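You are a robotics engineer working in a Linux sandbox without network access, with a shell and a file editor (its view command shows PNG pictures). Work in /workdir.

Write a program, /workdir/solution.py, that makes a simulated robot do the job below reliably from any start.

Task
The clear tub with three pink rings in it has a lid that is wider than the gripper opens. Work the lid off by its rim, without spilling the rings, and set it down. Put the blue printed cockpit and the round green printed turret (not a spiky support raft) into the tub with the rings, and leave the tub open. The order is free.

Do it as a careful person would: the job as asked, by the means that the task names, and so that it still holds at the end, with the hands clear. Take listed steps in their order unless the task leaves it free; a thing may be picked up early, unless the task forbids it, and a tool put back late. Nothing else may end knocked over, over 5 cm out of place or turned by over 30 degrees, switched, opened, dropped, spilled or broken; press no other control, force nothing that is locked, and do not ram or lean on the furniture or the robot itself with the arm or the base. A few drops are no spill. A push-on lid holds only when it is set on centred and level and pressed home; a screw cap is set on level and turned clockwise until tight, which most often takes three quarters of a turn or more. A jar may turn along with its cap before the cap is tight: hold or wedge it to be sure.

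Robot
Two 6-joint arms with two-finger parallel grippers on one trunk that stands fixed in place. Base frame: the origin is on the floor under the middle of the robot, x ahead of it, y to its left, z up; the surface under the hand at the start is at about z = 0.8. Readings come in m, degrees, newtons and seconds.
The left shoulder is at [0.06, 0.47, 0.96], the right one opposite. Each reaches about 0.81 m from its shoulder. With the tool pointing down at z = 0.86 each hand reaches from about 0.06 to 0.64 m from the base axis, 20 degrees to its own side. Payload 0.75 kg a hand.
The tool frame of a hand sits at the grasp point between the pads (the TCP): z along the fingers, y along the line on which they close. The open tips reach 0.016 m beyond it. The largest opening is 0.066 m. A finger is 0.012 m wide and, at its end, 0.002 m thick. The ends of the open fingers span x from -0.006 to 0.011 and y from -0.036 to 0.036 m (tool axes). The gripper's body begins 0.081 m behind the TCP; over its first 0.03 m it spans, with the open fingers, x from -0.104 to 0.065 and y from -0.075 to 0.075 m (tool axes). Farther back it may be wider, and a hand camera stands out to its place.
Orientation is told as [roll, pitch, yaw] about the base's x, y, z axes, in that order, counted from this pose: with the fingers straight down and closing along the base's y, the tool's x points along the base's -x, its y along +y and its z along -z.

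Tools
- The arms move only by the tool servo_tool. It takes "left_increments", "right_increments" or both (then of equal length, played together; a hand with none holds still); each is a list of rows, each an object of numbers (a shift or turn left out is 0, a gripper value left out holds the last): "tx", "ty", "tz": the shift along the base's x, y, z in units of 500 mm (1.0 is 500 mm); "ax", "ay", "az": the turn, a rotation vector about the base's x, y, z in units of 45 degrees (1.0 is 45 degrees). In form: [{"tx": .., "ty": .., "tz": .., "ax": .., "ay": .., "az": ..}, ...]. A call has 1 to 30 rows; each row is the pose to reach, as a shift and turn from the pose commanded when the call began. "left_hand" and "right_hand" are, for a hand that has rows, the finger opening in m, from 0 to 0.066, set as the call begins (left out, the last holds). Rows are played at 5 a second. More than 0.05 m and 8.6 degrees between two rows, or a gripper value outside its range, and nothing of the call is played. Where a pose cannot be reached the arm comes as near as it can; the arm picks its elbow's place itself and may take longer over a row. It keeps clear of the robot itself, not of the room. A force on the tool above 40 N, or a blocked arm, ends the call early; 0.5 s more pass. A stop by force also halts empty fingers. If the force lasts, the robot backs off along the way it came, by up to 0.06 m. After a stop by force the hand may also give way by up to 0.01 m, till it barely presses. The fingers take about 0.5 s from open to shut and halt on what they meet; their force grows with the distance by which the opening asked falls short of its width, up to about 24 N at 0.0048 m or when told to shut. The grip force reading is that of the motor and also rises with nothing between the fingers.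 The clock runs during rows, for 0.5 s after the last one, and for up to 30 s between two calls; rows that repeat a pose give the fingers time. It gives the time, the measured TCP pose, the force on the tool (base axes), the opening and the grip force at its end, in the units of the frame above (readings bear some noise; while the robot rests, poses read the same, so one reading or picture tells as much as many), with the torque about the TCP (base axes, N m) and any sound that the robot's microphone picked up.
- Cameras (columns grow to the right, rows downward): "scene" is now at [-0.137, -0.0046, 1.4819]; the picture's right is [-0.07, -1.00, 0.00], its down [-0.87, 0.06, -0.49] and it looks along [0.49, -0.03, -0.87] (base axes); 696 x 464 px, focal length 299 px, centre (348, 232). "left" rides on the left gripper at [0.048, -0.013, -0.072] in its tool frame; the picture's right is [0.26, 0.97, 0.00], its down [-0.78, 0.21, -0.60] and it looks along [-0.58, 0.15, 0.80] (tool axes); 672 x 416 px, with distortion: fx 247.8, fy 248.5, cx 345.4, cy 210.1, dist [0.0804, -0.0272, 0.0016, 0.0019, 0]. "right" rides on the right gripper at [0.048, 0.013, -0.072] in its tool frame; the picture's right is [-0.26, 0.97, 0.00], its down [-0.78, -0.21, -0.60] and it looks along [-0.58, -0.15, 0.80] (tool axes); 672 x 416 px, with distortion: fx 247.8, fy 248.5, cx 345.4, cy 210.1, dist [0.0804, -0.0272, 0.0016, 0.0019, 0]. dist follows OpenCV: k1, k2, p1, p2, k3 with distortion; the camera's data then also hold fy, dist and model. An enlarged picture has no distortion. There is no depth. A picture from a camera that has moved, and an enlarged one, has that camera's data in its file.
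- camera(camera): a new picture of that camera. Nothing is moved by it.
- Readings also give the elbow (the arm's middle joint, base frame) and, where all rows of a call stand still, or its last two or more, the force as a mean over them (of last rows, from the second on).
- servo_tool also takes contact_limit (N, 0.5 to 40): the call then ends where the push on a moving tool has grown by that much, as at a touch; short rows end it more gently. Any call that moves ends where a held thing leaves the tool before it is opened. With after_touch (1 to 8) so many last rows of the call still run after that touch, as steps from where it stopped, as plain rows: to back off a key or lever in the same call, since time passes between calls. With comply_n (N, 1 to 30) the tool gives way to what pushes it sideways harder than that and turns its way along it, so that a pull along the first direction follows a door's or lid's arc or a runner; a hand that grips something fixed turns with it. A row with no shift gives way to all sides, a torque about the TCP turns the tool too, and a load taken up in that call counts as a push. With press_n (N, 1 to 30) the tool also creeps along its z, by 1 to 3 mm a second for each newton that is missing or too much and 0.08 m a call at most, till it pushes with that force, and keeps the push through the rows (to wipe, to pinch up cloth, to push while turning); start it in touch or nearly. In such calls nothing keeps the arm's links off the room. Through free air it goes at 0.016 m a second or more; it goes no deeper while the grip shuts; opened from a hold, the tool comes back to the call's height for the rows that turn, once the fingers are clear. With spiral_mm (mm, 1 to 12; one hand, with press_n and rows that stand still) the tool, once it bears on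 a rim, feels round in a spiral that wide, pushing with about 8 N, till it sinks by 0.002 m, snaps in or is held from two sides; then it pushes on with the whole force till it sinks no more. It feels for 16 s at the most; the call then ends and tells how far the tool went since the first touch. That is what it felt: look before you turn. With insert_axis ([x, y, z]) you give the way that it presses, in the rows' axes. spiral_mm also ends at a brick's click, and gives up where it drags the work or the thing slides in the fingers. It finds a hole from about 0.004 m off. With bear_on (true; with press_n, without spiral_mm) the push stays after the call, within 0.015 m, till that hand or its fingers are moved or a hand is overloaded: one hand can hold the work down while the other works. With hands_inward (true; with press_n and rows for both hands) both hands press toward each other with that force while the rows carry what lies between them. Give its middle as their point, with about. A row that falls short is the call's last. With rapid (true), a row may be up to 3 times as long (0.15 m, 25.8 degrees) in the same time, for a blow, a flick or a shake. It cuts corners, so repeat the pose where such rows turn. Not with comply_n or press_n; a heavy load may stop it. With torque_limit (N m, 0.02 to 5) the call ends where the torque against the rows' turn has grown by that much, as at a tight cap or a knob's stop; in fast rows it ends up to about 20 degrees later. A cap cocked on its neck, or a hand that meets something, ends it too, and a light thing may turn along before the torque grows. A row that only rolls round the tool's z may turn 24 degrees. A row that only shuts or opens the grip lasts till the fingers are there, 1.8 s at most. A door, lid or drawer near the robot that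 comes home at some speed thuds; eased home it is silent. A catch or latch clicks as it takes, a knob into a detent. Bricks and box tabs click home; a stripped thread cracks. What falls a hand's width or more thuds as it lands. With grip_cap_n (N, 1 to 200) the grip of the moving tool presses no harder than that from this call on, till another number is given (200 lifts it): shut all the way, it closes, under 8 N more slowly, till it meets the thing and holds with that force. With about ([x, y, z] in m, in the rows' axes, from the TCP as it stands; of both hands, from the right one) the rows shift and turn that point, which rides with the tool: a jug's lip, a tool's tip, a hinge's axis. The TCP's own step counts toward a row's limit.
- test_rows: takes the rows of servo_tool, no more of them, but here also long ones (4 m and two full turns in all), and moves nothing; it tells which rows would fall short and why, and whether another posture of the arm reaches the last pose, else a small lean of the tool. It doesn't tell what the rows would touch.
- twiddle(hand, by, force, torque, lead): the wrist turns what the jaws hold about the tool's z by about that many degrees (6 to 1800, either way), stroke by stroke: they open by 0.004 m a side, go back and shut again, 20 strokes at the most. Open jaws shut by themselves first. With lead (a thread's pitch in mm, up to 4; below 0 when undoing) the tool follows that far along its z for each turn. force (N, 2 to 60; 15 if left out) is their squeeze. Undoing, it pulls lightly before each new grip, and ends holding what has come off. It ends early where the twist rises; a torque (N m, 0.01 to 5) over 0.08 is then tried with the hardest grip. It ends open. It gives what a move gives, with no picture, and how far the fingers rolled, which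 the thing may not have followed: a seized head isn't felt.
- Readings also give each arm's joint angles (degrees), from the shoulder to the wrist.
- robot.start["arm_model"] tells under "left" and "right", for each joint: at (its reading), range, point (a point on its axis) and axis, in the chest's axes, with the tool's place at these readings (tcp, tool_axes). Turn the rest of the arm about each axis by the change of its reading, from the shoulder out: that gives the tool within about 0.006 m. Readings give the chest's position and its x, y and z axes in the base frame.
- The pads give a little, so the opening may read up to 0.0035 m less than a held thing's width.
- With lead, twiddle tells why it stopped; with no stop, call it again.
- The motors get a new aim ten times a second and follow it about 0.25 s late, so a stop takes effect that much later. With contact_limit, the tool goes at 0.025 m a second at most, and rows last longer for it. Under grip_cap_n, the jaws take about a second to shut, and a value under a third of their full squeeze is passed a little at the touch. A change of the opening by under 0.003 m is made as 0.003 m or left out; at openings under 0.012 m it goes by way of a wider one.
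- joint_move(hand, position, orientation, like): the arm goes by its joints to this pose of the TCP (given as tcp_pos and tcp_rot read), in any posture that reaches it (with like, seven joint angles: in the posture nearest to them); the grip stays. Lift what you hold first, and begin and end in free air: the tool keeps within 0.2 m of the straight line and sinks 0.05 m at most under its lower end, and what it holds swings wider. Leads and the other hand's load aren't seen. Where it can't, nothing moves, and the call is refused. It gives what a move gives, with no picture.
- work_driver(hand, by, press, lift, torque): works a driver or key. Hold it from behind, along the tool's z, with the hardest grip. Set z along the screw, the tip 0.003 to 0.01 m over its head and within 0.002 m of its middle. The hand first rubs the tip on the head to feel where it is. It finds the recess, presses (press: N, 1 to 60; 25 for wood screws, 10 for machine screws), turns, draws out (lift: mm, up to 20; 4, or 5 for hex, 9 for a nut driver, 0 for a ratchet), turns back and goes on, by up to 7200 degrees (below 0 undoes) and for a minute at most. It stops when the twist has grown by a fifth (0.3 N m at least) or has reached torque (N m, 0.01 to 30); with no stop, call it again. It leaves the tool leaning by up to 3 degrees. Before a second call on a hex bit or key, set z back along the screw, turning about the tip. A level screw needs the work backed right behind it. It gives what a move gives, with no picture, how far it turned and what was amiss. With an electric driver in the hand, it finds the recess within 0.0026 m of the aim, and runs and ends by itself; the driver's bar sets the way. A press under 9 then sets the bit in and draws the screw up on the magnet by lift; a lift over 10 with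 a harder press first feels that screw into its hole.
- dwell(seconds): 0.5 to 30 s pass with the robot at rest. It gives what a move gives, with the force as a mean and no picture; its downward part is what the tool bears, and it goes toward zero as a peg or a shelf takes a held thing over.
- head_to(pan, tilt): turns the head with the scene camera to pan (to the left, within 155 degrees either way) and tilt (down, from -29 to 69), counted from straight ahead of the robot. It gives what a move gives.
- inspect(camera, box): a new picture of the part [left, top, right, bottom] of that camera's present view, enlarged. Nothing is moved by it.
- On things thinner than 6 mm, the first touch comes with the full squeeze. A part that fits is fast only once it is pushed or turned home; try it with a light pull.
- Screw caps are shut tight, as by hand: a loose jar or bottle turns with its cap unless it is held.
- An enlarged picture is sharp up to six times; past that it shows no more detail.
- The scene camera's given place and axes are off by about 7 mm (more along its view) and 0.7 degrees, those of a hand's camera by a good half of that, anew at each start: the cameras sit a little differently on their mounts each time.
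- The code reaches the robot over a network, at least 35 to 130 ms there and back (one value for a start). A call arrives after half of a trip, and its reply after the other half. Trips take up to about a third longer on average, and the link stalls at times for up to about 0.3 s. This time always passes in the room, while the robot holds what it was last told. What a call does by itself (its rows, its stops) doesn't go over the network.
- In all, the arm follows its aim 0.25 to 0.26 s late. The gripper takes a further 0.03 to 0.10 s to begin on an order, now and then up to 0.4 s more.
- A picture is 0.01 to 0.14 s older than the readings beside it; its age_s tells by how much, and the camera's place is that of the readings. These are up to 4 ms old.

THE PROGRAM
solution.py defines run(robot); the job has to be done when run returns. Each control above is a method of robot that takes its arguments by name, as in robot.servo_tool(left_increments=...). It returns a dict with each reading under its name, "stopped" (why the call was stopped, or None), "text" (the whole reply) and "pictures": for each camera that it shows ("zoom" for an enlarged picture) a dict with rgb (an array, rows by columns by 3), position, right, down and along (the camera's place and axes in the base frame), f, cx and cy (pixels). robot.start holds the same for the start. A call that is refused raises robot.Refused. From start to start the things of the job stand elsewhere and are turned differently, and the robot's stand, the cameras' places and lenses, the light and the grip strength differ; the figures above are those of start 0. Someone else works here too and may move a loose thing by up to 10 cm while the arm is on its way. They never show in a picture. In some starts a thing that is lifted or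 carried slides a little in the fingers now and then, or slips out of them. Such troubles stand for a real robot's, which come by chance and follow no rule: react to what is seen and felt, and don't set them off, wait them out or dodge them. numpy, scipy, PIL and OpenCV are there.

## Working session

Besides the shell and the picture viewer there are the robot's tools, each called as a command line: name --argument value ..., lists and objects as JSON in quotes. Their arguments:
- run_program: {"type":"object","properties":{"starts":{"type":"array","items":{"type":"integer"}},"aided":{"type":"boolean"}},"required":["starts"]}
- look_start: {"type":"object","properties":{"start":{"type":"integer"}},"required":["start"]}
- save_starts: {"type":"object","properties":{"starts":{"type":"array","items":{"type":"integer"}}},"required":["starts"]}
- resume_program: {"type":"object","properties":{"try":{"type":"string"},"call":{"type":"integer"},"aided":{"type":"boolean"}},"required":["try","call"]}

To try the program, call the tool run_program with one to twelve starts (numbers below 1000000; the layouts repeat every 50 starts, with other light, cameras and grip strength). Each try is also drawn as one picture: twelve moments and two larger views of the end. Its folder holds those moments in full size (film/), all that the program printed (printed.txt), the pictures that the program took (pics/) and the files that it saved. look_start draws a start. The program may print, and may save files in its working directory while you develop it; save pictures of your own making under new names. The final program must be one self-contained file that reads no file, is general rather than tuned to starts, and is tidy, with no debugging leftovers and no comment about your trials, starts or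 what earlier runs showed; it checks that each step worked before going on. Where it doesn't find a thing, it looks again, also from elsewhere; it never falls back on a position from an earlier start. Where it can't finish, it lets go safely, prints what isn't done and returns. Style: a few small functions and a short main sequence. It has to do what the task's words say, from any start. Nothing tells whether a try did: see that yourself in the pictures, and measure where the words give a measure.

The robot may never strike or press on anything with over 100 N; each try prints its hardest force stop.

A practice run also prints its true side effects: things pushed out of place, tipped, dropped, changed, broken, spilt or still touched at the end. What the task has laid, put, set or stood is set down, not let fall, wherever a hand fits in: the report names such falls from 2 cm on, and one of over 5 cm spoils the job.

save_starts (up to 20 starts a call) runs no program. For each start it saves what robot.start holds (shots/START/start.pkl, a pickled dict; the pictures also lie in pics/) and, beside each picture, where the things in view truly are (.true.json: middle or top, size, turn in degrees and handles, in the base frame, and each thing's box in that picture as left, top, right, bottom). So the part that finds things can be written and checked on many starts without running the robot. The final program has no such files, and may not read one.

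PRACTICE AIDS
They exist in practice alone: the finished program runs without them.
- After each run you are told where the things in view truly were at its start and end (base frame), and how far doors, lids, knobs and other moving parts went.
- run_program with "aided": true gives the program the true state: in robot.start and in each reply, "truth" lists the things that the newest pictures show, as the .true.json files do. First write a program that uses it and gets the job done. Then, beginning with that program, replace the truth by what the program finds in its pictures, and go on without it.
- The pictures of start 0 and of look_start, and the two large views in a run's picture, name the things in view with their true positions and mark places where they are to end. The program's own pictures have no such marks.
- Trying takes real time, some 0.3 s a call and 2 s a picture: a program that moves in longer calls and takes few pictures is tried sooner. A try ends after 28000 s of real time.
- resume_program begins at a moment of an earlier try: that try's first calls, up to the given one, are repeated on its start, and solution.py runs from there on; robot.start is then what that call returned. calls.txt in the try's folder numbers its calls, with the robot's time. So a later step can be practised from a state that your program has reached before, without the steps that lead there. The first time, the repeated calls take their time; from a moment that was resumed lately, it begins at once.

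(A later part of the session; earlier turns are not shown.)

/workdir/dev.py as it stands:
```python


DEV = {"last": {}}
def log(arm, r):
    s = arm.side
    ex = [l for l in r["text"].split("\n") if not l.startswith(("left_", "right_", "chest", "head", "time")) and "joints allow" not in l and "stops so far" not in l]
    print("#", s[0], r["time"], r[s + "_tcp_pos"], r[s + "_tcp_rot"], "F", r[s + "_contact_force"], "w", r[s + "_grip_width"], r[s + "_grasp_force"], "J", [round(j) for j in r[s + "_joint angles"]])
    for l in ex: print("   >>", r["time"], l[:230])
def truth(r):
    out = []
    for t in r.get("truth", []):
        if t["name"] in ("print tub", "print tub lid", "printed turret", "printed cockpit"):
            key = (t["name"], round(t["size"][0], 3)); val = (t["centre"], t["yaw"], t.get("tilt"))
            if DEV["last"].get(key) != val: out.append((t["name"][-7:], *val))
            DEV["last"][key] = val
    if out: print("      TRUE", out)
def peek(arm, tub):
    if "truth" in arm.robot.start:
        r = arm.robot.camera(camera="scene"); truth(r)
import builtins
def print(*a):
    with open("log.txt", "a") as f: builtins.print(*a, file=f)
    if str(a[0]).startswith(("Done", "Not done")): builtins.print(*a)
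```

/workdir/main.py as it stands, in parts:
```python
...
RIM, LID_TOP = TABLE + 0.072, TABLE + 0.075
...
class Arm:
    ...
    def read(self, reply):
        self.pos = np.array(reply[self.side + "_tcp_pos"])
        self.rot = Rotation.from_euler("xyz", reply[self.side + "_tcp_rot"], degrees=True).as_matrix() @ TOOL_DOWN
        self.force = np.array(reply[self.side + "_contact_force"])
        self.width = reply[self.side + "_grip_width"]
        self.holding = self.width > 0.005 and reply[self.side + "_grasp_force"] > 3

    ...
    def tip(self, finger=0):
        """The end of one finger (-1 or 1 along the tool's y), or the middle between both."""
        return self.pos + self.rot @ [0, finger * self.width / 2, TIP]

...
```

```bash
cd /workdir; cat mk.sh sum.sh; wc main.py; head -c 25000 main.py
```

```text
cat /workdir/main.py /workdir/dev.py > /workdir/solution.py
python - "$@" <<'PY'
import re,sys
for d in sys.argv[1:]:
    out=[d[4:]]
    for l in open(f'/workdir/runs/{d}/log.txt').read().split('\n'):
        t=re.sub(r'\s+',' ',l.strip()); t=re.sub(r'array\(|np.float\d+\(|Seen\(pos=','',t); t=re.sub(r'(\d\.\d{3})\d+',r'\1',t)
        if t.startswith(('#','TRUE','A ','lid place','tips','now','part ','tub ','blob','clamped','in tub','CAL','relay')) or not t or 'out of reach' in t: continue
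        if t.startswith('hand sees'): t='sees '+(t[t.rindex('['):] if '[' in t else 'NONE'); t=re.sub(r' -?0\.\d* ?\]',']',t)
        if t.startswith('touch'): t='t='+t.split()[-1]
        if t.startswith('popped'): t=' '.join(t.split()[:4])
        if t.startswith(('rings','LID')): t=re.sub(r'\[[^\[]*\]\), yaw.*score=','s=',t)
        if t.startswith('>>'): t=t[:110] if 'heard' not in t else t.split('heard:')[1]
        t=t.replace('GRASP','\n G').replace('right','r').replace('left','l').replace('green turret','tur').replace('blue cockpit','coc').replace('width ','w=')
        if t.startswith('Done'): t='DONE'
        out.append(t.replace('0.0','.0'))
    print(' '.join(out))
PY
  905  5607 43468 main.py
"""Work the lid off the clear tub, set it down, and put the cockpit and the turret in."""
import itertools
import math
import re
from collections import namedtuple

import cv2
import numpy as np
from scipy.spatial.transform import Rotation

TABLE = 0.8
PIXEL = 0.001                       # metres per pixel of a plan view
UP = np.array([0.0, 0.0, 1.0])
TOOL_DOWN = np.diag([-1.0, 1.0, -1.0])
TIP = 0.016                         # the fingertips reach this far beyond the TCP
CORNER = 0.008                      # and this far toward the hand's camera
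OPEN = 0.066
CLAMP = 16                          # newtons on the tub's wall while the lid is pried
SAG = 0.002                         # the fingertips hang about this much lower than they read
WRIST = 0.2                         # from the TCP to the wrist's centre
REACH, CHEST = 0.585, 0.265         # the wrist keeps within this of the shoulder, and this far ahead

# Half sizes in the tub's axes: x across it, away from the robot, and y along it, to the left.
LID, TUB = np.array([0.085, 0.1025]), np.array([0.077, 0.0945])
WALL = 0.091                        # the end walls, half-way up
RIM, LID_TOP = TABLE + 0.072, TABLE + 0.075
ALOFT = RIM + 0.07, -4              # the height of the lid's near edge on its way, and the fingers' dip
# The bright lines of each: half sizes, corner radius and depth below the top.
LID_LINES = [(0.0835, 0.101, 0.018, 0), (0.0587, 0.0765, 0.006, 0)]
TUB_LINES = [(0.0795, 0.097, 0.016, 0.003), (0.064, 0.082, 0.008, 0.073)]

# Seen from any side: hue, area of the outline and least radius of a disc within it, and the height of its middle.
Part = namedtuple("Part", "name hue area core waist width round")
PARTS = [Part("blue cockpit", 221, (0.0006, 0.0026), 0.012, 0.01, 0.032, False),
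         Part("green turret", 156, (0.0004, 0.0018), 0.0135, 0.006, 0.038, True)]
PINK = 351

Seen = namedtuple("Seen", "pos yaw score")
Tub = namedtuple("Tub", "pos yaw score covered")
Grasp = namedtuple("Grasp", "score arm part seen rot")


class Unfinished(Exception):
    """The job cannot be carried on."""


# ---------------------------------------------------------------- geometry

def turn(axis, degrees):
    return Rotation.from_rotvec(np.radians(degrees) * np.asarray(axis, float)).as_matrix()


def bearing(vector):
    return math.degrees(math.atan2(vector[1], vector[0]))


def wrap(degrees, period=360):
    return (degrees + period / 2) % period - period / 2


def on_tub(tub, x, y, z):
    """The base-frame point at x, y in the tub's axes and at height z."""
    return np.append(tub.pos[:2], z) + turn(UP, tub.yaw) @ [x, y, 0]


def rounded_box(x, y, radius):
    """Points along the outline of a box with the given half sizes."""
    angles = np.radians(np.arange(5, 360, 10))
    rays = np.column_stack([np.cos(angles), np.sin(angles)])
    return np.sign(rays) * [x - radius, y - radius] + radius * rays


# ---------------------------------------------------------------- arms

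class Arm:
    def __init__(self, robot, side, sounds):
        self.robot, self.side, self.sounds = robot, side, sounds
        self.sign = 1 if side == "left" else -1
        self.shoulder = np.array([0.06, 0.47 * self.sign, 0.96])
        self.off, self.twist = np.zeros(3), 0.0     # where the level hand is seen and felt, less where it reads
        self.read(robot.start)
        self.mount = camera_error(robot.start["pictures"][side], self)

    def read(self, reply):
        self.pos = np.array(reply[self.side + "_tcp_pos"])
        self.rot = Rotation.from_euler("xyz", reply[self.side + "_tcp_rot"], degrees=True).as_matrix() @ TOOL_DOWN
        self.force = np.array(reply[self.side + "_contact_force"])
        self.width = reply[self.side + "_grip_width"]
        self.holding = self.width > 0.005 and reply[self.side + "_grasp_force"] > 3

    def shift(self, by=(0, 0, 0), swing=(0, 0, 0), step=0.035, swing_step=7.5, hold=0, grip=None, **options):
        """One straight move, by a shift in metres and a rotation vector in degrees."""
        count = np.clip(math.ceil(max(np.linalg.norm(by) / step, np.linalg.norm(swing) / swing_step)), 1, 30 - hold)
        whole = np.append(np.divide(by, 0.5), np.divide(swing, 45))
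        rows = [dict(zip(("tx", "ty", "tz", "ax", "ay", "az"), (whole * min(i + 1, count) / count).tolist()))
                for i in range(count + hold)]
        if grip is not None:
            options[self.side + "_hand"] = float(grip)
        reply = self.robot.servo_tool(**{self.side + "_increments": rows}, **options)
        self.read(reply)
        self.sounds += re.findall(r"pop|snap", " ".join(re.findall(r"heard:.*", reply["text"])))
        log(self, reply)  #DEV
        return reply

    def go(self, pos, rot=None, within=None, **options):
        """Move to a pose; with `within`, aim again until the soft joints have come that close."""
        rot = self.rot if rot is None else rot
        for _ in range(1 if within is None else 5):
            swing = Rotation.from_matrix(rot @ self.rot.T).as_rotvec(degrees=True)
            stopped = self.shift(pos - self.pos, swing, **options)["stopped"]
            if stopped or within is None or np.linalg.norm(pos - self.pos) < within:
                return not stopped
        return np.linalg.norm(pos - self.pos) < 0.012

    def stride(self, pos, rot, length=0.012):
        """Move in short strides, aiming anew at each, so that the soft joints keep to the line."""
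        for aim in np.linspace(self.pos, pos, 1 + math.ceil(np.linalg.norm(pos - self.pos) / length))[1:]:
            self.go(aim, rot)

    def touch(self, direction, rows=10, force=4):
        """Creep along a direction until the hand bears lightly on something."""
        self.shift(hold=rows, press_n=force, insert_axis=np.asarray(direction, float).tolist())

    def shut(self):
        """Close the fingers, again if a stop halts them. True if they hold something."""
        for _ in range(3):
            if not self.shift(grip=0.0, hold=2)["stopped"]:
                break
        return self.holding

    def tip(self, finger=0):
        """The end of one finger (-1 or 1 along the tool's y), or the middle between both."""
        return self.pos + self.rot @ [0, finger * self.width / 2, TIP]

    def rise(self, height):
        """Lift the fingertips to a height over the bench, drawing the hand in where the arm is stretched."""
        inward = -turn(UP, bearing(self.pos - self.shoulder))[:, 0] * max(0.04 - self.slack(self.pos, self.rot), 0)
        if self.tip()[2] < TABLE + height:
            self.go(self.pos + inward + (TABLE + height - self.tip()[2]) * UP, within=0.012, step=0.02)

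    def park(self):
        """Rise, then wait to the side, where the hand hides nothing on the bench."""
        place = np.array([0.28, 0.45 * self.sign, 1.06])
        if np.linalg.norm(self.pos - place) > 0.04:
            self.rise(0.16)
            self.go(place, TOOL_DOWN, grip=OPEN)

    def roll(self, pos, rot):
        """How far the hand is turned about its fingers from the arm's own plane."""
        return self.sign * wrap(bearing(-rot[:, 0]) - bearing(pos - self.shoulder))

    def slack(self, pos, rot):
        """How much farther the arm could stretch from a pose."""
        return REACH - np.linalg.norm((pos - WRIST * rot[:, 2] - self.shoulder)[:2])

    def reaches(self, pos, rot):
        wrist = pos - WRIST * rot[:, 2]
        return 0 < self.slack(pos, rot) < 0.29 and wrist[0] > CHEST and -100 < self.roll(wrist, rot) < 145

    def lean(self, pos, degrees, aside=0):
        """The turn that leans the fingers away from the shoulder, or some degrees aside from that way."""
        return turn(turn(UP, bearing(pos - self.shoulder) + aside)[:, 1], -degrees)

    def spot(self, part, near, within):
        """The part in a new picture of the hand's camera, which judges sizes less surely than the head's."""
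        picture = self.robot.camera(camera=self.side)["pictures"][self.side]
        picture = dict(picture, position=picture["position"] + self.rot @ self.mount)
        return spot_part(picture, part._replace(core=0.0105), near, within)


# ---------------------------------------------------------------- pictures

def project(picture, points):
    rays = np.asarray(points, float) - picture["position"]
    depth = np.maximum(rays @ picture["along"], 1e-3)
    a, b = rays @ picture["right"] / depth, rays @ picture["down"] / depth
    if picture.get("dist") is not None:
        k1, k2, p1, p2, k3 = picture["dist"]
        r2 = np.minimum(a * a + b * b, 3.0)
        radial = 1 + r2 * (k1 + r2 * (k2 + r2 * k3))
        a, b = (a * radial + 2 * p1 * a * b + p2 * (r2 + 2 * a * a),
                b * radial + p1 * (r2 + 2 * b * b) + 2 * p2 * a * b)
    return picture["cx"] + picture["f"] * a, picture["cy"] + picture.get("fy", picture["f"]) * b


def reframed(picture, origin, axes):
    """The picture with its camera given in another frame."""
    turned = {name: picture[name] @ axes for name in ("right", "down", "along")}
    return dict(picture, position=(picture["position"] - origin) @ axes, **turned)


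def disc(radius):
    size = 2 * round(radius / PIXEL) + 1
    return cv2.getStructuringElement(cv2.MORPH_ELLIPSE, (size, size))


class Plan:
    """A picture redrawn from straight above, true to scale at the height of `centre`.

    Rows run along the base's x and columns along its y. The bench is made white.
    """

    def __init__(self, picture, centre, half):
        self.centre, self.eye = np.asarray(centre), np.asarray(picture["position"])
        self.origin = self.centre[:2] - half
        shape = np.round(2 * np.ones(2) * half / PIXEL).astype(int)
        self.xy = self.origin + PIXEL * np.dstack(np.indices(shape))
        columns, rows = project(picture, np.dstack([self.xy, np.full(shape, centre[2])]))
        rgb = np.asarray(picture["rgb"], np.float32)
        grey = rgb.mean(2)
        low, high = np.percentile(grey, [55, 92])
        rgb = cv2.GaussianBlur(rgb / np.median(rgb[(grey >= low) & (grey <= high)], axis=0), (0, 0), 0.7)
        self.rgb = cv2.remap(rgb, columns.astype(np.float32), rows.astype(np.float32), cv2.INTER_LINEAR)
        self.hue, self.saturation, self.value = cv2.split(cv2.cvtColor(self.rgb, cv2.COLOR_RGB2HSV))

    def cells(self, points):
        cells = np.round((np.asarray(points)[..., :2] - self.origin) / PIXEL).astype(int)
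        return np.clip(cells, 0, np.array(self.value.shape) - 1)

    def coloured(self, hue, spread=16, saturation=(0.22, 0.72)):
        return ((np.abs(wrap(self.hue - hue)) < spread) & (self.value > 0.1)
                & (self.saturation > saturation[0]) & (self.saturation < saturation[1]))

    def blobs(self, mask, core=0.0):
        """The points of each patch of the mask, holes filled, less what is thinner than a disc of radius `core`."""
        solid = np.zeros(mask.shape, np.uint8)
        mask = cv2.morphologyEx(mask.astype(np.uint8), cv2.MORPH_CLOSE, disc(0.001))
        cv2.drawContours(solid, cv2.findContours(mask, cv2.RETR_EXTERNAL, cv2.CHAIN_APPROX_SIMPLE)[0], -1, 1, -1)
        count, labels = cv2.connectedComponents(cv2.morphologyEx(solid, cv2.MORPH_OPEN, disc(core)))
        return [self.xy[labels == i] for i in range(1, count)]


def fit_lines(plan, lines, yaws):
    """Where the bright lines of a clear box lie best. The score is the share of them that shows."""
    ridges = cv2.morphologyEx(plan.rgb.min(2), cv2.MORPH_TOPHAT, np.ones((9, 9), np.uint8))
    ridges = np.clip((ridges - np.median(ridges)) / 0.06, 0, 1).astype(np.float32)
    eye, middle = plan.eye - plan.centre, 160

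    def fit(yaw, scale):
        stencil = np.zeros((2 * middle + 1,) * 2, np.float32)
        for *size, depth in lines:
            outline = scale * rounded_box(*size) @ turn(UP, yaw)[:2, :2].T
            outline += (eye[:2] - outline) * depth / (eye[2] + depth)
            cv2.polylines(stencil, [np.round(outline[:, ::-1] / PIXEL + middle).astype(np.int32)], True, 1.0)
        stencil /= stencil.sum()
        stencil = cv2.GaussianBlur(stencil, (0, 0), 1.2) - cv2.GaussianBlur(stencil, (0, 0), 7)
        scores = cv2.filter2D(ridges, -1, stencil, borderType=cv2.BORDER_CONSTANT)
        return scores.max(), yaw, scale, np.unravel_index(scores.argmax(), scores.shape)

    _, yaw, scale, _ = max(fit(yaw, scale) for yaw in yaws for scale in (0.97, 1, 1.03))
    score, yaw, _, cell = max(fit(yaw + more, scale + wider) for more in np.arange(-2, 2.1, 0.5) for wider in (-0.015, 0, 0.015))
    return Seen(np.append(plan.xy[cell], plan.centre[2]), yaw, score)


def spot_part(picture, part, near, within):
    """The bulkiest outline of the part's colour and size within some metres of a point."""
    near, eye = np.append(near[:2], near[2] + part.waist), np.asarray(picture["position"])
    facing = Rotation.align_vectors([eye - near], [UP])[0].as_matrix()
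    plan, found = Plan(reframed(picture, near, facing), np.zeros(3), within + 0.04), []
    for points in plan.blobs(plan.coloured(part.hue), 0.006):
        mask = np.zeros(plan.value.shape, np.uint8)
        mask[tuple(plan.cells(points).T)] = 1
        radius = PIXEL * cv2.distanceTransform(np.pad(mask, 1), cv2.DIST_L2, 5).max()
        body = max(plan.blobs(mask, 0.8 * radius), key=len) @ facing[:, :2].T
        ray = near + body.mean(0) - eye
        scale, slant = (near - eye)[2] / ray[2], ray[:2] / ray[2]
        pos = eye + scale * ray - part.waist * UP
        away = np.linalg.norm((pos - near)[:2])
        print("      blob", part.name[:4], (pos - near)[:2].round(3), round(len(body) * scale ** 2), round(float(radius * scale), 4))  #DEV
        if part.area[0] < len(body) * (scale * PIXEL) ** 2 < part.area[1] and scale * radius > part.core and away < within:
            spread = np.cov((body[:, :2] - body[:, 2:] * slant).T) - np.outer(slant, slant) * 0.0065 ** 2
            found.append(Seen(pos, bearing(np.linalg.eigh(spread)[1][:, 1]), scale * radius - 0.1 * away))
    return max(found, key=lambda seen: seen.score, default=None)


def spot_fingertips(plan, ahead, across, width):
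    """The foremost corners of two dark fingers that stand `width` apart, in the order of `across`."""
    dark = (plan.value < 0.45) & (plan.saturation < 0.35) & (plan.value > 0)
    points, tips = np.vstack([np.empty((0, 2))] + [b for b in plan.blobs(dark) if len(b) > 80]), []
    while len(points) and len(tips) < 2:
        foremost = points[(points @ ahead).argmax()]
        near = np.abs((points - foremost) @ across) < 0.6 * width
        tips.append(points[near & ((foremost - points) @ ahead < 0.0015)].mean(0))
        points = points[~near]
    print("   tips", tips)  #DEV
    if len(tips) == 2 and abs(np.linalg.norm(tips[1] - tips[0]) - width) < 0.014:
        return sorted(tips, key=lambda tip: tip @ across)
    return None


def camera_error(picture, arm):
    """Where a hand's camera sits less where it is said to, in the tool's axes, judged by its own fingertips."""
    plan = Plan(reframed(picture, arm.tip(), arm.rot), np.zeros(3), np.array([0.024, 0.055]))
    tips = spot_fingertips(plan, [1, 0], [0, 1], arm.width + 0.005)
    if tips is None or abs(tips[1][0] - tips[0][0]) > 0.003:
        return np.zeros(3)
    return np.append([CORNER, 0] - np.mean(tips, 0), 0)


class Eyes:
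    """The head camera."""

    def __init__(self, robot):
        self.robot = robot
        self.off = np.zeros(3)                      # where it sees things, less where the hands find them
        self.look(0)

    def picture(self, reply, name):
        picture = reply["pictures"][name]
        return dict(picture, position=picture["position"] - self.off)

    def look(self, pan=None):
        if pan is not None:
            self.robot.head_to(pan=pan, tilt=53)
        self.view = self.picture(self.robot.camera(camera="scene"), "scene")

    def bench(self):
        return Plan(self.view, [0.42, 0, TABLE + 0.012], np.array([0.32, 0.72]))

    def zoom(self, centre, half):
        """An enlarged picture of what lies within `half` metres of a point."""
        corners = np.asarray(centre) + half * np.array([[1, 1, 0], [1, -1, 0], [-1, 1, 0], [-1, -1, 0]])
        columns, rows = project(self.view, corners)
        height, width = self.view["rgb"].shape[:2]
        size = np.clip(max(np.ptp(columns) / width, np.ptp(rows) / height), 1 / 6, 1) * np.array([width, height])
        middle = np.array([columns.min() + columns.max(), rows.min() + rows.max()]) / 2
        corner = np.clip(middle - size / 2, 0, [width, height] - size)
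        box = [int(v) for v in (*corner, *(corner + size))]
        reply = self.robot.inspect(camera="scene", box=box)
        truth(reply)  #DEV
        return self.picture(reply, "zoom")

    def search(self, find, what):
        """Run a finder on a fresh picture, turning the head to other sides until it succeeds."""
        for pan in (None, 20, -20, 0):
            self.look(pan)
            found = find(self)
            if found is not None:
                return found
        raise Unfinished(f"I cannot see the {what}")


# ---------------------------------------------------------------- finding things

def fit_tub(picture, near, covered):
    plan = Plan(picture, np.append(near[:2], RIM + 0.002), 0.2)
    return Tub(*fit_lines(plan, LID_LINES if covered else TUB_LINES, np.arange(-44, 45, 4)), covered)


def find_rings(eyes):
    bench = eyes.bench()
    pink = bench.coloured(PINK, 10, (0.18, 0.66)) & (bench.value > 0.5)
    density = cv2.blur(pink.astype(np.float32), (121, 121))
    return bench.xy[np.unravel_index(cv2.GaussianBlur(density, (0, 0), 20).argmax(), density.shape)]


def find_tub(eyes):
    """The outline that goes round the pink rings: the lid's, or that of the open tub."""
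    rings = find_rings(eyes)
    picture = eyes.zoom(np.append(rings, RIM), 0.17)
    lid, bare = fit_tub(picture, rings, True), fit_tub(picture, rings, False)
    print("   tub", lid, bare)  #DEV
    askew = abs(lid.pos[1] - bare.pos[1]) > 0.03
    fits = [lid, bare] if lid.score > (0.2 if askew else min(bare.score + 0.04, 0.31)) else [bare]
    return next((tub for tub in fits if tub.score > 0.16 and np.linalg.norm(tub.pos[:2] - rings) < 0.1), None)


def survey(eyes, left, right):
    """Take both hands out of the way and find the tub."""
    left.park()
    right.park()
    return eyes.search(find_tub, "tub")


def find_part(eyes, part):
    """Take a close look at each patch of the part's colour; the bulkiest that passes is the part."""
    bench = eyes.bench()
    places = [np.append(b.mean(0), TABLE) for b in bench.blobs(bench.coloured(part.hue), 0.006)
              if len(b) * PIXEL ** 2 < 3 * part.area[1]]
    found = [spot_part(eyes.zoom(place, 0.07), part, place, 0.04) for place in places]
    print("   part", part.name, found)  #DEV
    return max(filter(None, found), key=lambda seen: seen.score, default=None)


def in_tub(eyes, tub):
    """The parts that lie in the open tub, each with its place."""
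    floor = np.append(tub.pos[:2], TABLE + 0.018)
    plan = Plan(eyes.zoom(floor, 0.14), floor, 0.14)
    inside = (np.abs((plan.xy - floor[:2]) @ turn(UP, tub.yaw)[:2, :2]) < TUB).all(2)
    patches = {part: plan.xy[plan.coloured(part.hue, saturation=(0.15, 0.72)) & inside] for part in PARTS}
    print("   in tub", [len(p) for p in patches.values()])  #DEV
    return {part: points.mean(0) for part, points in patches.items() if len(points) * PIXEL ** 2 > 0.0004}


class Clutter:
    """What stands on the bench, as distance maps for low things, for the tub and for tall things."""

    def __init__(self, eyes, tub):
        self.plan = plan = eyes.bench()
        self.things = (plan.saturation > 0.25) | (plan.value < 0.55)
        self.tub = (np.abs((plan.xy - tub.pos[:2]) @ turn(UP, tub.yaw)[:2, :2]) < TUB + 0.003).all(2)

    def distance(self, mask):
        """The signed distance from the mask, in metres."""
        mask = mask.astype(np.uint8)
        return PIXEL * (cv2.distanceTransform(1 - mask, cv2.DIST_L2, 5) - cv2.distanceTransform(mask, cv2.DIST_L2, 5))

    def others(self, part, pos):
        """The things other than the part that lies at pos."""
        own = self.plan.coloured(part.hue) & (np.linalg.norm(self.plan.xy - pos[:2], axis=2) < 0.038)
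        return self.things & (cv2.dilate(own.astype(np.uint8), disc(0.008)) == 0)

    def layers(self, part, pos):
        """Distance maps with their heights. Whatever is bulky and stands behind the part counts as tall."""
        low = self.others(part, pos)
        joined = cv2.morphologyEx(low.astype(np.uint8), cv2.MORPH_CLOSE, disc(0.005))
        tall = cv2.dilate(cv2.erode(joined, np.ones((81, 81), np.uint8)), np.ones((57, 57), np.uint8))
        tall &= self.plan.xy[..., 0] > pos[0]
        return [(self.distance(low), 0.032), (self.distance(self.tub), 0.075), (self.distance(tall), 0.15)]

    def clearance(self, layers, points):
        """The least gap between the points and the things. The tub's size is sure, so coming near it counts threefold."""
        rows, columns = self.plan.cells(points).T
        low, tub, tall = (np.maximum(away[rows, columns], points[:, 2] - TABLE - top).min() for away, top in layers)
        return min(low, tall, tub, 3 * tub - 0.01)


# ---------------------------------------------------------------- the lid

def side_pose(tub, arm, gap, toe=0, height=0.036, x=None):
    """The pose of an open hand that points at its end wall from `gap` away, jaws level, their middle at x.

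    The left hand faces the wall with both fingertips; the right one leads with its far fingertip by `toe` degrees.
    """
    dip, middle = (38, 0.017) if arm.side == "left" else (30, -0.016)
    rot = turn(UP, tub.yaw - 90 * arm.sign + toe - arm.twist) @ turn([0, 1, 0], dip - 90) @ TOOL_DOWN
    back = gap + OPEN / 2 * math.sin(math.radians(toe))
    tips = on_tub(tub, middle if x is None else x, arm.sign * (WALL + back), TABLE + height)
    return tips - arm.off - TIP * rot[:, 2], rot


def calibrate(pictures, tub, arm):
    """Compare the readings of a hand that rests on the lid with where its fingertips are. False if they don't show."""
    middle = on_tub(tub, 0, arm.sign * 0.07, LID_TOP + 0.01)
    before, plan = (Plan(picture, middle, np.array([0.09, 0.05])) for picture in pictures)
    plan.value[cv2.erode(before.value, disc(0.005)) < 0.7] = 1      # what was dark already is no finger
    tips = spot_fingertips(plan, np.cross(arm.rot[:, 1], UP)[:2], arm.rot[:2, 1], arm.width)
    if tips is None:
        return False
    corner = 0.006 * arm.rot[:, 0]
    arm.off = np.append(np.mean(tips, 0) - (arm.tip() - corner)[:2], LID_TOP - (arm.tip() + corner)[2])
    arm.twist = wrap(bearing(tips[1] - tips[0]) - bearing(arm.rot[:, 1]))
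    print("   CAL", arm.side, arm.off.round(4), round(arm.twist, 1), round(np.linalg.norm(tips[1] - tips[0]) - arm.width, 4))  #DEV
    return True


def refit(eyes, tub):
    return fit_tub(eyes.zoom(tub.pos, 0.17), tub.pos, True)


def stays(eyes, tub, within=0.008):
    now = refit(eyes, tub)
    print("   now", now)  #DEV
    return now.score > 0.2 and np.linalg.norm(now.pos - tub.pos) < within


def feel_lid(eyes, left, right, tub):
    """Rest both hands on the lid to learn how far off their readings are. False if that fails or the tub has moved."""
    for arm, opening in ((left, 0.056), (right, OPEN)):
        arm.go(*side_pose(tub, arm, 0.02, height=0.17, x=0.01), grip=opening)
        arm.go(*side_pose(tub, arm, 0.0, height=0.135, x=0.01))
    if not stays(eyes, tub):
        return False
    for arm in (left, right):
        arm.stride(*side_pose(tub, arm, -0.02, height=0.105, x=0.01), 0.02)
        arm.touch(-UP, 14)
    pictures = eyes.view, eyes.zoom(tub.pos, 0.15)
    return stays(eyes, tub, 0.015) and calibrate(pictures, tub, left) and calibrate(pictures, tub, right)


def flank(arm, tub):
    """Take a hand from the top of the lid down beside the end wall."""
    arm.shift(0.035 * UP)
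    for gap, height in ((0.075, 0.11), (0.075, 0.06)):
        arm.go(*side_pose(tub, arm, gap, height=height))


def lid_loose(arm):
    """The lid pops as it comes loose, and snaps if it takes again."""
    return arm.sounds[-1:] == ["pop"]


def squeeze(right, tub, swing=(0, 0, 0)):
    """Keep the right hand's far fingertip pressed on the wall while the hand turns about it."""
    along = turn(UP, tub.yaw)[:, 1]
    right.shift(along * np.clip(0.0006 * (CLAMP + 2 + right.force @ along), -0.003, 0.004), swing,
                swing_step=2, about=(right.tip(-1) - right.pos).tolist())
    return -right.force @ along


def clamp(eyes, right, tub, toe):
    """Push the tub against the left fingertips with one of the right ones. Returns the tub as it then stands."""
    right.stride(*side_pose(tub, right, 0.028, toe))
    right.stride(*side_pose(tub, right, 0.012, toe))
    right.touch(turn(UP, tub.yaw)[:, 1], 12)
    for _ in range(10):
        if lid_loose(right) or s
```

```bash
cd /workdir; tail -c +25001 main.py; cat dev.py
```

```text
queeze(right, tub) > CLAMP:
            break
    return refit(eyes, tub)


def pry(right, tub, toe):
    """Roll the right hand about its far fingertip, which holds the wall down, so that the near one lifts the rim."""
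    squeeze(right, tub, Rotation.from_matrix(side_pose(tub, right, 0, toe)[1] @ right.rot.T).as_rotvec(degrees=True))
    for _ in range(10):
        if lid_loose(right) or (right.tip(1) + right.off)[2] > RIM - 0.004:
            return
        squeeze(right, tub, 3.5 * turn(UP, tub.yaw)[:, 1])
        print("   A", (right.tip(-1) + right.off).round(4), "B", (right.tip(1) + right.off).round(4))  #DEV


def back_off(arm, tub):
    arm.shift(arm.sign * 0.045 * turn(UP, tub.yaw)[:, 1], step=0.012)


def loosen(eyes, right, tub):
    """Pry at the lid's right end, at one angle after another, until it stays loose. Returns the tub."""
    for toe in (4.5, 1.5, 7.5, -1.5):
        if lid_loose(right):
            break
        right.go(*side_pose(tub, right, 0.05, toe))
        tub = clamp(eyes, right, tub, toe)
        pry(right, tub, toe)
        print("   popped", lid_loose(right), "toe", toe, "A", (right.tip(-1) + right.off).round(4), "B", (right.tip(1) + right.off).round(4))  #DEV
        right.shift(swing=-8 * turn(UP, tub.yaw)[:, 1], about=(right.tip(-1) - right.pos).tolist())
        back_off(right, tub)
    return refit(eyes, tub)


def pinch_pose(right, tub, x, y, z, dip):
    """The right hand's pose, jaws upright, with a rim at x, y, z deep between its fingers."""
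    rot = turn(UP, tub.yaw - right.twist) @ turn([1, 0, 0], 90 - dip) @ TOOL_DOWN
    return on_tub(tub, x, y, z) - right.off - 0.008 * rot[:, 2], rot


def reach_rim(right, tub):
    """Slide the open jaws over the lid's rim."""
    along = turn(UP, tub.yaw)[:, 1]
    pos, rot = pinch_pose(right, tub, 0, -LID[1] - 0.022, RIM + 0.002, 20)
    right.go(pos - 0.025 * along + 0.01 * UP, rot, grip=0.046)
    right.stride(pos, rot)
    right.stride(pos + 0.03 * along, rot, 0.01)


def move_lid(right, tub, poses):
    """Take the rim through some poses. False if the lid is lost on the way."""
    for pose in poses:
        right.go(*pinch_pose(right, tub, *pose), step=0.015, swing_step=3)
        peek(right, tub)  #DEV
        if right.width < 0.005:
            return False
    return True


def look_for_rings(eyes):
    eyes.look()
    return np.append(find_rings(eyes), 0)


def lift_lid(eyes, right, tub):
    """Pinch the rim, hinge the lid up, ease the grip so that the tub cannot hang on, and lift. True if it came alone."""
    rings = look_for_rings(eyes)
    if not (right.shut() and lid_loose(right)):
        return False
    right.go(right.pos + 0.032 * UP, step=0.01)
    right.shift(grip=0.018, hold=1)
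    if not (right.shut() and move_lid(right, tub, [(0, -WALL, RIM + 0.06, 10), (0, -WALL, *ALOFT)])):
        return False
    print("   rings", (look_for_rings(eyes) - rings).round(3)[:2])  #DEV
    if np.linalg.norm(look_for_rings(eyes) - rings) < 0.03:
        return True
    move_lid(right, tub, [(0, -WALL, RIM + 0.04, 10), (0, -WALL, RIM, 20)])
    return False


def clear_tub(eyes, right, tub, end):
    """Carry the lid sideways off the tub in strides, watching the rings. Returns the tub as it then stands.

    A lid that droops in the fingers hooks on and drags the tub. Resting it on the rim levels it again.
    """
    rings = look_for_rings(eyes)
    for y in np.linspace(-WALL, end, 11)[1:]:
        if not move_lid(right, tub, [(0, y, *ALOFT)]):
            break
        if np.linalg.norm(look_for_rings(eyes) - rings) > 0.008:
            move_lid(right, tub, [(0, y + 0.015, *ALOFT), (0, y + 0.015, RIM + 0.025, 12), (0, y + 0.015, *ALOFT)])
            dragged = look_for_rings(eyes) - rings
            print("   DRAGGED", dragged.round(3)[:2])  #DEV
            tub, rings = tub._replace(pos=tub.pos + dragged), rings + dragged
    return tub


def set_lid_down(eyes, right, tub, place):
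    """Lay the lid at a place in the tub's axes: its far edge first, then the near one on the lower finger."""
    x, y = place[0], place[1] - LID[1] + 0.008
    tub = clear_tub(eyes, right, tub, y)
    if right.holding and move_lid(right, tub, [(x, y, *ALOFT), (x, y + 0.004, TABLE + 0.08, 15), (x, y, TABLE + 0.055, 24)]):
        right.shift(grip=0.02, hold=1)
        move_lid(right, tub, [(x, y, TABLE + 0.035, 32), (x, y, TABLE + 0.02, 38)])


def lid_place(clutter, tub):
    """The nearest bare stretch of bench to the right of the tub, in the tub's axes."""
    away = clutter.distance(clutter.things)
    grid = np.array(list(itertools.product(np.linspace(-1, 1, 15), repeat=2))) * LID

    def merit(place):
        points = tub.pos[:2] + (grid + place) @ turn(UP, tub.yaw)[:2, :2].T
        return min(away[tuple(clutter.plan.cells(points).T)].min(), 0.03) - 0.05 * np.linalg.norm(place)

    return max(itertools.product(np.arange(-0.12, 0.121, 0.01), np.arange(-0.245, -0.3, -0.01)), key=merit)


def pry_lid(eyes, left, right, tub):
    """The left hand backs the tub while the right one pries the rim up and gets its jaws over it.

    Returns the tub as it then stands, or None if the hands could not be set to it.
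    """
    if not feel_lid(eyes, left, right, tub):
        return None
    flank(left, tub)
    flank(right, tub)
    if not stays(eyes, tub, 0.025):
        return None
    tub = refit(eyes, tub)
    left.stride(*side_pose(tub, left, 0.025))
    left.stride(*side_pose(tub, left, -0.003))
    tub = loosen(eyes, right, tub)
    if lid_loose(right):
        reach_rim(right, tub)
        right.touch(turn(UP, tub.yaw)[:, 1], 8, 6)
    back_off(left, tub)
    left.park()
    return tub


def take_lid_off(eyes, left, right, tub):
    """One go at the lid. If it lies loose on the tub already, it is taken by sight."""
    place = lid_place(Clutter(eyes, tub), tub)
    print("   lid place", place)  #DEV
    if lid_loose(right):
        right.go(*pinch_pose(right, tub, 0, -0.16, RIM + 0.1, 20))
        reach_rim(right, tub)
    else:
        tub = pry_lid(eyes, left, right, tub)
    if tub is not None and lid_loose(right):
        if lift_lid(eyes, right, tub):
            set_lid_down(eyes, right, tub, place)
        right.shift(0.012 * UP - 0.04 * turn(UP, tub.yaw)[:, 1], step=0.008, grip=0.026)


def lid_on_bench(eyes, tub):
    near = on_tub(tub, 0, -0.26, TABLE + 0.011)
    lid = fit_lines(Plan(eyes.zoom(near, 0.22), near, 0.24), LID_LINES, np.arange(-90, 90, 4))
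    print("   LID", lid.score, (lid.pos - near).round(3), lid.yaw)  #DEV
    return lid.score > 0.26


def open_tub(eyes, left, right):
    """Work at the lid until the tub is seen open. True if the lid is then seen lying flat beside it."""
    for _ in range(8):
        tub = survey(eyes, left, right)
        if lid_loose(right) and not tub.covered:
            return lid_on_bench(eyes, tub)
        take_lid_off(eyes, left, right, tub)
    raise Unfinished("the lid is still on, and the parts are not in the tub")


# ---------------------------------------------------------------- the parts

def hand_points(opening):
    """Points on the outside of the open hand and on its camera's line of sight, in the tool's axes."""
    fingers = [(x * (0.007 + 0.42 * min(back, 0.065)), y * (opening / 2 + 0.003 + 0.39 * min(back, 0.065)), TIP - back)
               for back in np.arange(0, 0.09, 0.01) for x in (-1, 0, 1) for y in (-1, 1)]
    body = [(-0.104, 0.045, -0.08), (-0.07, 0.06, -0.08), (-0.03, 0.075, -0.08), (0, 0.075, -0.08), (0.03, 0.075, -0.08),
            (0.048, 0.055, -0.08), (0.065, 0.035, -0.08), (0.06, 0.025, -0.06), (0.04, 0.01, -0.05), (0.03, 0.01, -0.025)]
    return np.vstack([fingers] + [np.multiply(body, [1, y, 1]) for y in np.linspace(-1, 1, 5)])


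def opening(part):
    return part.width + 0.022


def astride(part, pos, rot):
    """Where the TCP is when the open fingers stand on the bench to both sides of a part, a little past it if they lean."""
    rise = opening(part) / 2 * abs(rot[2, 1]) + max(-CORNER * rot[2, 0], 0.004 * rot[2, 0])
    return np.append(pos[:2] + rot[:2] @ [-0.005, 0, 0.008], TABLE + rise) - TIP * rot[:, 2]


def grasps(clutter, arm, part, seen):
    """The attitudes in which a hand reaches a part, scored by the room round it and by how upright it is."""
    layers, body = clutter.layers(part, seen.pos), hand_points(opening(part))
    swept = np.vstack([body - [0, 0, back] for back in (0, 0.02, 0.045)])
    outward = bearing(seen.pos - arm.shoulder)
    yaws = ([(outward + more, 0) for more in range(0, 360, 15)] if part.round
            else [(seen.yaw + flip + skew, skew) for flip in (0, 180) for skew in (0, -20, 20)])
    leans = [(0, 0)] + list(itertools.product(range(4, 53, 4), range(0, 360, 45)))
    for (yaw, skew), (lean, aside) in itertools.product(yaws, leans):
        rot = arm.lean(seen.pos, lean, aside) @ turn(UP, yaw) @ TOOL_DOWN
        pos = astride(part, seen.pos, rot)
        if abs(rot[2, 1]) < 0.42 and arm.reaches(pos, rot):
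            points = pos + swept @ rot.T
            room = min(clutter.clearance(layers, points), points[swept[:, 2] < -0.04, 2].min() - TABLE - 0.012, 0.02)
            cost = (0.0005 * lean + 0.002 * max(lean - 44, 0) + 0.0004 * abs(skew) + 0.035 * abs(rot[2, 1])
                    + 0.00001 * abs(arm.roll(pos, rot)) + 0.3 * max(0.03 - arm.slack(pos, rot), 0))
            yield Grasp(room - cost, arm, part, seen, rot)


def tries(history, grasp):
    return [old for old in history if old.arm is grasp.arm and old.part is grasp.part]


def best_grasp(clutter, arms, found, history):
    """The best grasp of all. The left hand, which cannot reach into the tub, and what was tried before count less."""
    def merit(grasp):
        tried = tries(history, grasp)
        failed = [old for old in tried if np.linalg.norm(old.seen.pos - grasp.seen.pos) < 0.03]
        alike = sum(np.trace(old.rot.T @ grasp.rot) > 2.8 for old in failed)
        detour = 0.012 + 0.02 * len(tried) - 0.016 * len(failed) if grasp.arm.side == "left" else 0
        return grasp.score - 0.005 * alike - detour

    options = [grasp for part, seen in found.items() for arm in arms for grasp in grasps(clutter, arm, part, seen)]
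    if not options:
        raise Unfinished("I cannot reach the " + " or the ".join(part.name for part in found))
    return max(options, key=merit)


def home_in(eyes, grasp):
    """Close in on the part by the hand's camera. Returns the pose that straddles it, or None if it has been moved."""
    arm, part, seen, rot = grasp[1:]
    pos = astride(part, seen.pos, rot)
    arm.go(pos - 0.08 * rot[:, 2] + 0.07 * UP, rot, grip=opening(part))
    arm.go(pos - 0.08 * rot[:, 2], rot, within=0.01)
    now = spot_part(eyes.zoom(seen.pos, 0.13), part, seen.pos, 0.11)
    print("   head", None if now is None else (now.pos - seen.pos).round(3)[:2])  #DEV
    if now is not None and np.linalg.norm(now.pos - seen.pos) > 0.02:
        return None
    for within in (0.05, 0.025):
        before, seen = seen, arm.spot(part, np.append(seen.pos[:2], TABLE + SAG), within)
        print("   hand sees", seen, None if seen is None else (seen.pos - before.pos).round(4))  #DEV
        if seen is None:
            return None
        if not part.round:
            rot = turn(UP, wrap(seen.yaw - before.yaw, 180)) @ rot
        rot = arm.lean(seen.pos, np.clip(-350 * arm.slack(astride(part, seen.pos, rot), rot), 0, 6)) @ rot
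        pos = astride(part, seen.pos, rot)
        arm.go(pos + SAG * UP - 0.045 * rot[:, 2], rot, within=0.004)
    return pos, rot


def pick(arm, part, pos, rot):
    """Feel for the bench and correct by sight. True when the part is held.

    Leaning fingers slide ahead as they bear on the bench, so they are aimed short.
    """
    ahead = np.append(rot[:2, 2], 0)
    aim = pos + SAG * UP - 0.02 * ahead
    free = arm.go(aim + 0.015 * UP, rot, step=0.01) and arm.go(aim + 0.008 * UP, rot)
    for tolerance in (0.005, 0.005, 0.007, 0.01):
        if not free:
            break
        arm.touch(-UP, 10)
        felt = arm.pos[2] - pos[2]
        print("   touch", arm.side, (arm.pos - pos).round(4), round(felt, 4))  #DEV
        seen = arm.spot(part, np.append(arm.tip()[:2], TABLE + felt), 0.04)
        miss = ((pos if seen is None else astride(part, seen.pos, arm.rot)) - arm.pos) * [1, 1, 0]
        print("   miss", None if seen is None else round(miss @ np.cross(rot[:, 1], UP), 4), round(miss @ rot[:, 1], 4))  #DEV
        if felt < 0.016 and np.linalg.norm(miss) < tolerance:
            arm.shift(0.007 * UP)
            held = arm.shut()  #DEV
            print("   width", arm.width); peek(arm, 0)  #DEV
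            return held and abs(arm.width - part.width) < 0.022  #DEV
            return arm.shut() and abs(arm.width - part.width) < 0.022
        free = felt < 0.016 and arm.go(arm.pos + miss + 0.008 * (UP - ahead), rot, within=0.004, step=0.008)
    return False


def upright(arm, place, yaw):
    """Fingers straight down, at the yaw or its opposite, whichever turns the wrist less."""
    return min((turn(UP, yaw + flip) @ TOOL_DOWN for flip in (0, 180)),
               key=lambda rot: abs(arm.roll(place, rot) - arm.roll(arm.pos, arm.rot) / 2))


def carry(arm, place, rot, heights):
    """Take the held part over a place, at one height of the fingertips after another. False if it is lost."""
    for height in heights:
        arm.go(np.append(place[:2], TABLE + height) - TIP * rot[:, 2], rot, 0.005, step=0.02, swing_step=6)
        if arm.width < 0.015:
            return False
    return True


def let_go(arm):
    """Lower the held part until it bears, open the fingers and rise."""
    for _ in range(3):
        arm.touch(-UP, 12)
        if arm.tip()[2] < TABLE + 0.025:
            break
    print("   put", arm.side, round(arm.tip()[2] - TABLE, 4))  #DEV
    peek(arm, 0)  #DEV
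    arm.shift(0.005 * UP, grip=min(arm.width + 0.014, OPEN), hold=2)
    arm.shift(0.1 * UP, step=0.02)


def relay_place(clutter, arms, grasp):
    """A bare place, well away from the bench's edge, that both hands reach."""
    plan = clutter.plan
    others = clutter.distance(clutter.others(grasp.part, grasp.seen.pos))
    room = np.minimum(others + 0.01, clutter.distance(clutter.tub))
    left, right = (np.linalg.norm(plan.xy - arm.shoulder[:2], axis=2) for arm in arms)
    strain = 0.7 * np.maximum(right - REACH + 0.03, 0) + 5 * np.maximum(left - REACH + 0.03, 0) + 0.05 * right
    merit = np.minimum(room, 0.075) - 3 * np.maximum(0.045 - others, 0) - strain - (plan.xy[..., 0] < 0.28)
    return np.append(plan.xy[np.unravel_index(merit.argmax(), merit.shape)], TABLE)


def relay(clutter, arms, grasp, firm):
    """Set the held part down where the right hand can take it well. Only a firm hold will do to cross the tub's rim."""
    arm, place = grasp.arm, relay_place(clutter, arms, grasp)
    way = clutter.plan.cells(np.linspace(grasp.seen.pos, place, 20))
    clear = clutter.distance(clutter.tub)[tuple(way.T)].min() > 0.05
    print("   relay", place.round(3)[:2], clear, firm)  #DEV
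    if clear or firm:
        place, height = place + arm.tip() - grasp.seen.pos, 0.05 if clear else 0.1
        arm.rise(height)
        carry(arm, place, turn(UP, -65) @ TOOL_DOWN, (height, 0.022))
    if arm.holding:
        let_go(arm)


def tub_place(tub, taken):
    """A free place on the tub's floor behind the rings, in the tub's axes."""
    return max([(0.024, y, 0) for y in (-0.027, 0.027)],
               key=lambda place: min((np.linalg.norm(on_tub(tub, *place)[:2] - xy) for xy in taken), default=0))


def put_in(eyes, right, tub, place, off):
    """Carry the held part over the rim, look where the tub stands by now, and set the part down in it."""
    def carry_to(tub, heights):
        aim, rot = on_tub(tub, *place) + off, upright(right, tub.pos, tub.yaw)
        return carry(right, aim, right.lean(aim, np.clip(350 * (0.02 - right.slack(aim, rot)), 0, 20)) @ rot, heights)

    right.rise(0.1)
    if carry_to(tub, (0.1,)):
        eyes.look()
        print("   over tub", round(float((find_tub(eyes) or tub).score), 2), ((find_tub(eyes) or tub).pos - tub.pos).round(3)[:2])  #DEV
        if carry_to(find_tub(eyes) or tub, (0.1, 0.05, 0.024)):
            let_go(right)


def load_tub(eyes, left, right):
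    """Move one part a round: into the tub with the right hand, or within its reach with the left."""
    history = []
    while True:
        tub = survey(eyes, left, right)
        loaded = in_tub(eyes, tub)
        missing = [part for part in PARTS if part not in loaded]
        if not missing:
            return
        if len(history) == 12:
            raise Unfinished("not in the tub: " + ", ".join(part.name for part in missing))
        found = {part: eyes.search(lambda e: find_part(e, part), part.name) for part in missing}
        clutter = Clutter(eyes, tub)
        grasp = best_grasp(clutter, (left, right), found, history)
        arm, part, tolerance = grasp.arm, grasp.part, 0.006 + 0.003 * len(tries(history, grasp))
        history.append(grasp)
        print("   GRASP", grasp.arm.side, grasp.part.name, round(grasp.score, 4), grasp.seen.pos.round(3)[:2], round(np.degrees(np.arccos(min(1, -grasp.rot[2, 2])))), round(bearing(-grasp.rot[:, 0])), "tilt%d" % np.degrees(np.arcsin(grasp.rot[2, 1])))  #DEV
        pose = home_in(eyes, grasp)
        if pose is None or not pick(arm, part, *pose):
            arm.shift(grip=opening(part), hold=2)
            continue
        firm = abs(arm.width - part.width) < tolerance
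        if firm and arm is right:
            put_in(eyes, right, tub, tub_place(tub, loaded.values()), right.tip() - grasp.seen.pos)
        else:
            relay(clutter, (left, right), grasp, firm)


def run(robot):
    sounds = []
    left, right = Arm(robot, "left", sounds), Arm(robot, "right", sounds)
    try:
        eyes = Eyes(robot)
        lid_down = open_tub(eyes, left, right)
        eyes.off = left.off * [1, 1, 0]
        load_tub(eyes, left, right)
        if not lid_down:
            raise Unfinished("both parts are in the open tub, but I do not see the lid lying flat on the bench")
        print("Done: the lid is off and set down, and the cockpit and the turret are in the tub.")
    except (Unfinished, robot.Refused) as trouble:
        print("Not done:", trouble)
        for arm in (left, right):
            if arm.holding:
                arm.touch(-UP, 28)
                let_go(arm)
            arm.park()


DEV = {"last": {}}
def log(arm, r):
    s = arm.side
    ex = [l for l in r["text"].split("\n") if not l.startswith(("left_", "right_", "chest", "head", "time")) and "joints allow" not in l and "stops so far" not in l]
    print("#", s[0], r["time"], r[s + "_tcp_pos"], r[s + "_tcp_rot"], "F", r[s + "_contact_force"], "w", r[s + "_grip_width"], r[s + "_grasp_force"], "J", [round(j) for j in r[s + "_joint angles"]])
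    for l in ex: print("   >>", r["time"], l[:230])
def truth(r):
    out = []
    for t in r.get("truth", []):
        if t["name"] in ("print tub", "print tub lid", "printed turret", "printed cockpit"):
            key = (t["name"], round(t["size"][0], 3)); val = (t["centre"], t["yaw"], t.get("tilt"))
            if DEV["last"].get(key) != val: out.append((t["name"][-7:], *val))
            DEV["last"][key] = val
    if out: print("      TRUE", out)
def peek(arm, tub):
    if "truth" in arm.robot.start:
        r = arm.robot.camera(camera="scene"); truth(r)
import builtins
def print(*a):
    with open("log.txt", "a") as f: builtins.print(*a, file=f)
    if str(a[0]).startswith(("Done", "Not done")): builtins.print(*a)
```

```bash
cd /workdir; cp main.py main_040.py; python - <<'E'
s=open('main.py').read()
a="""    arm.off = np.append(np.mean(tips, 0) - (arm.tip() - corner)[:2], LID_TOP - (arm.tip() + corner)[2])
"""
b="""    height = np.clip(LID_TOP - (arm.tip() + corner)[2], -0.028, 0.018)
    arm.off = np.append(np.mean(tips, 0) - (arm.tip() - corner)[:2], height)
"""
assert a in s
open('main.py','w').write(s.replace(a,b))
E
./mk.sh; python -c "import ast;ast.parse(open('solution.py').read())"; tail -5 solution.py
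```

```text
        r = arm.robot.camera(camera="scene"); truth(r)
import builtins
def print(*a):
    with open("log.txt", "a") as f: builtins.print(*a, file=f)
    if str(a[0]).startswith(("Done", "Not done")): builtins.print(*a)
```

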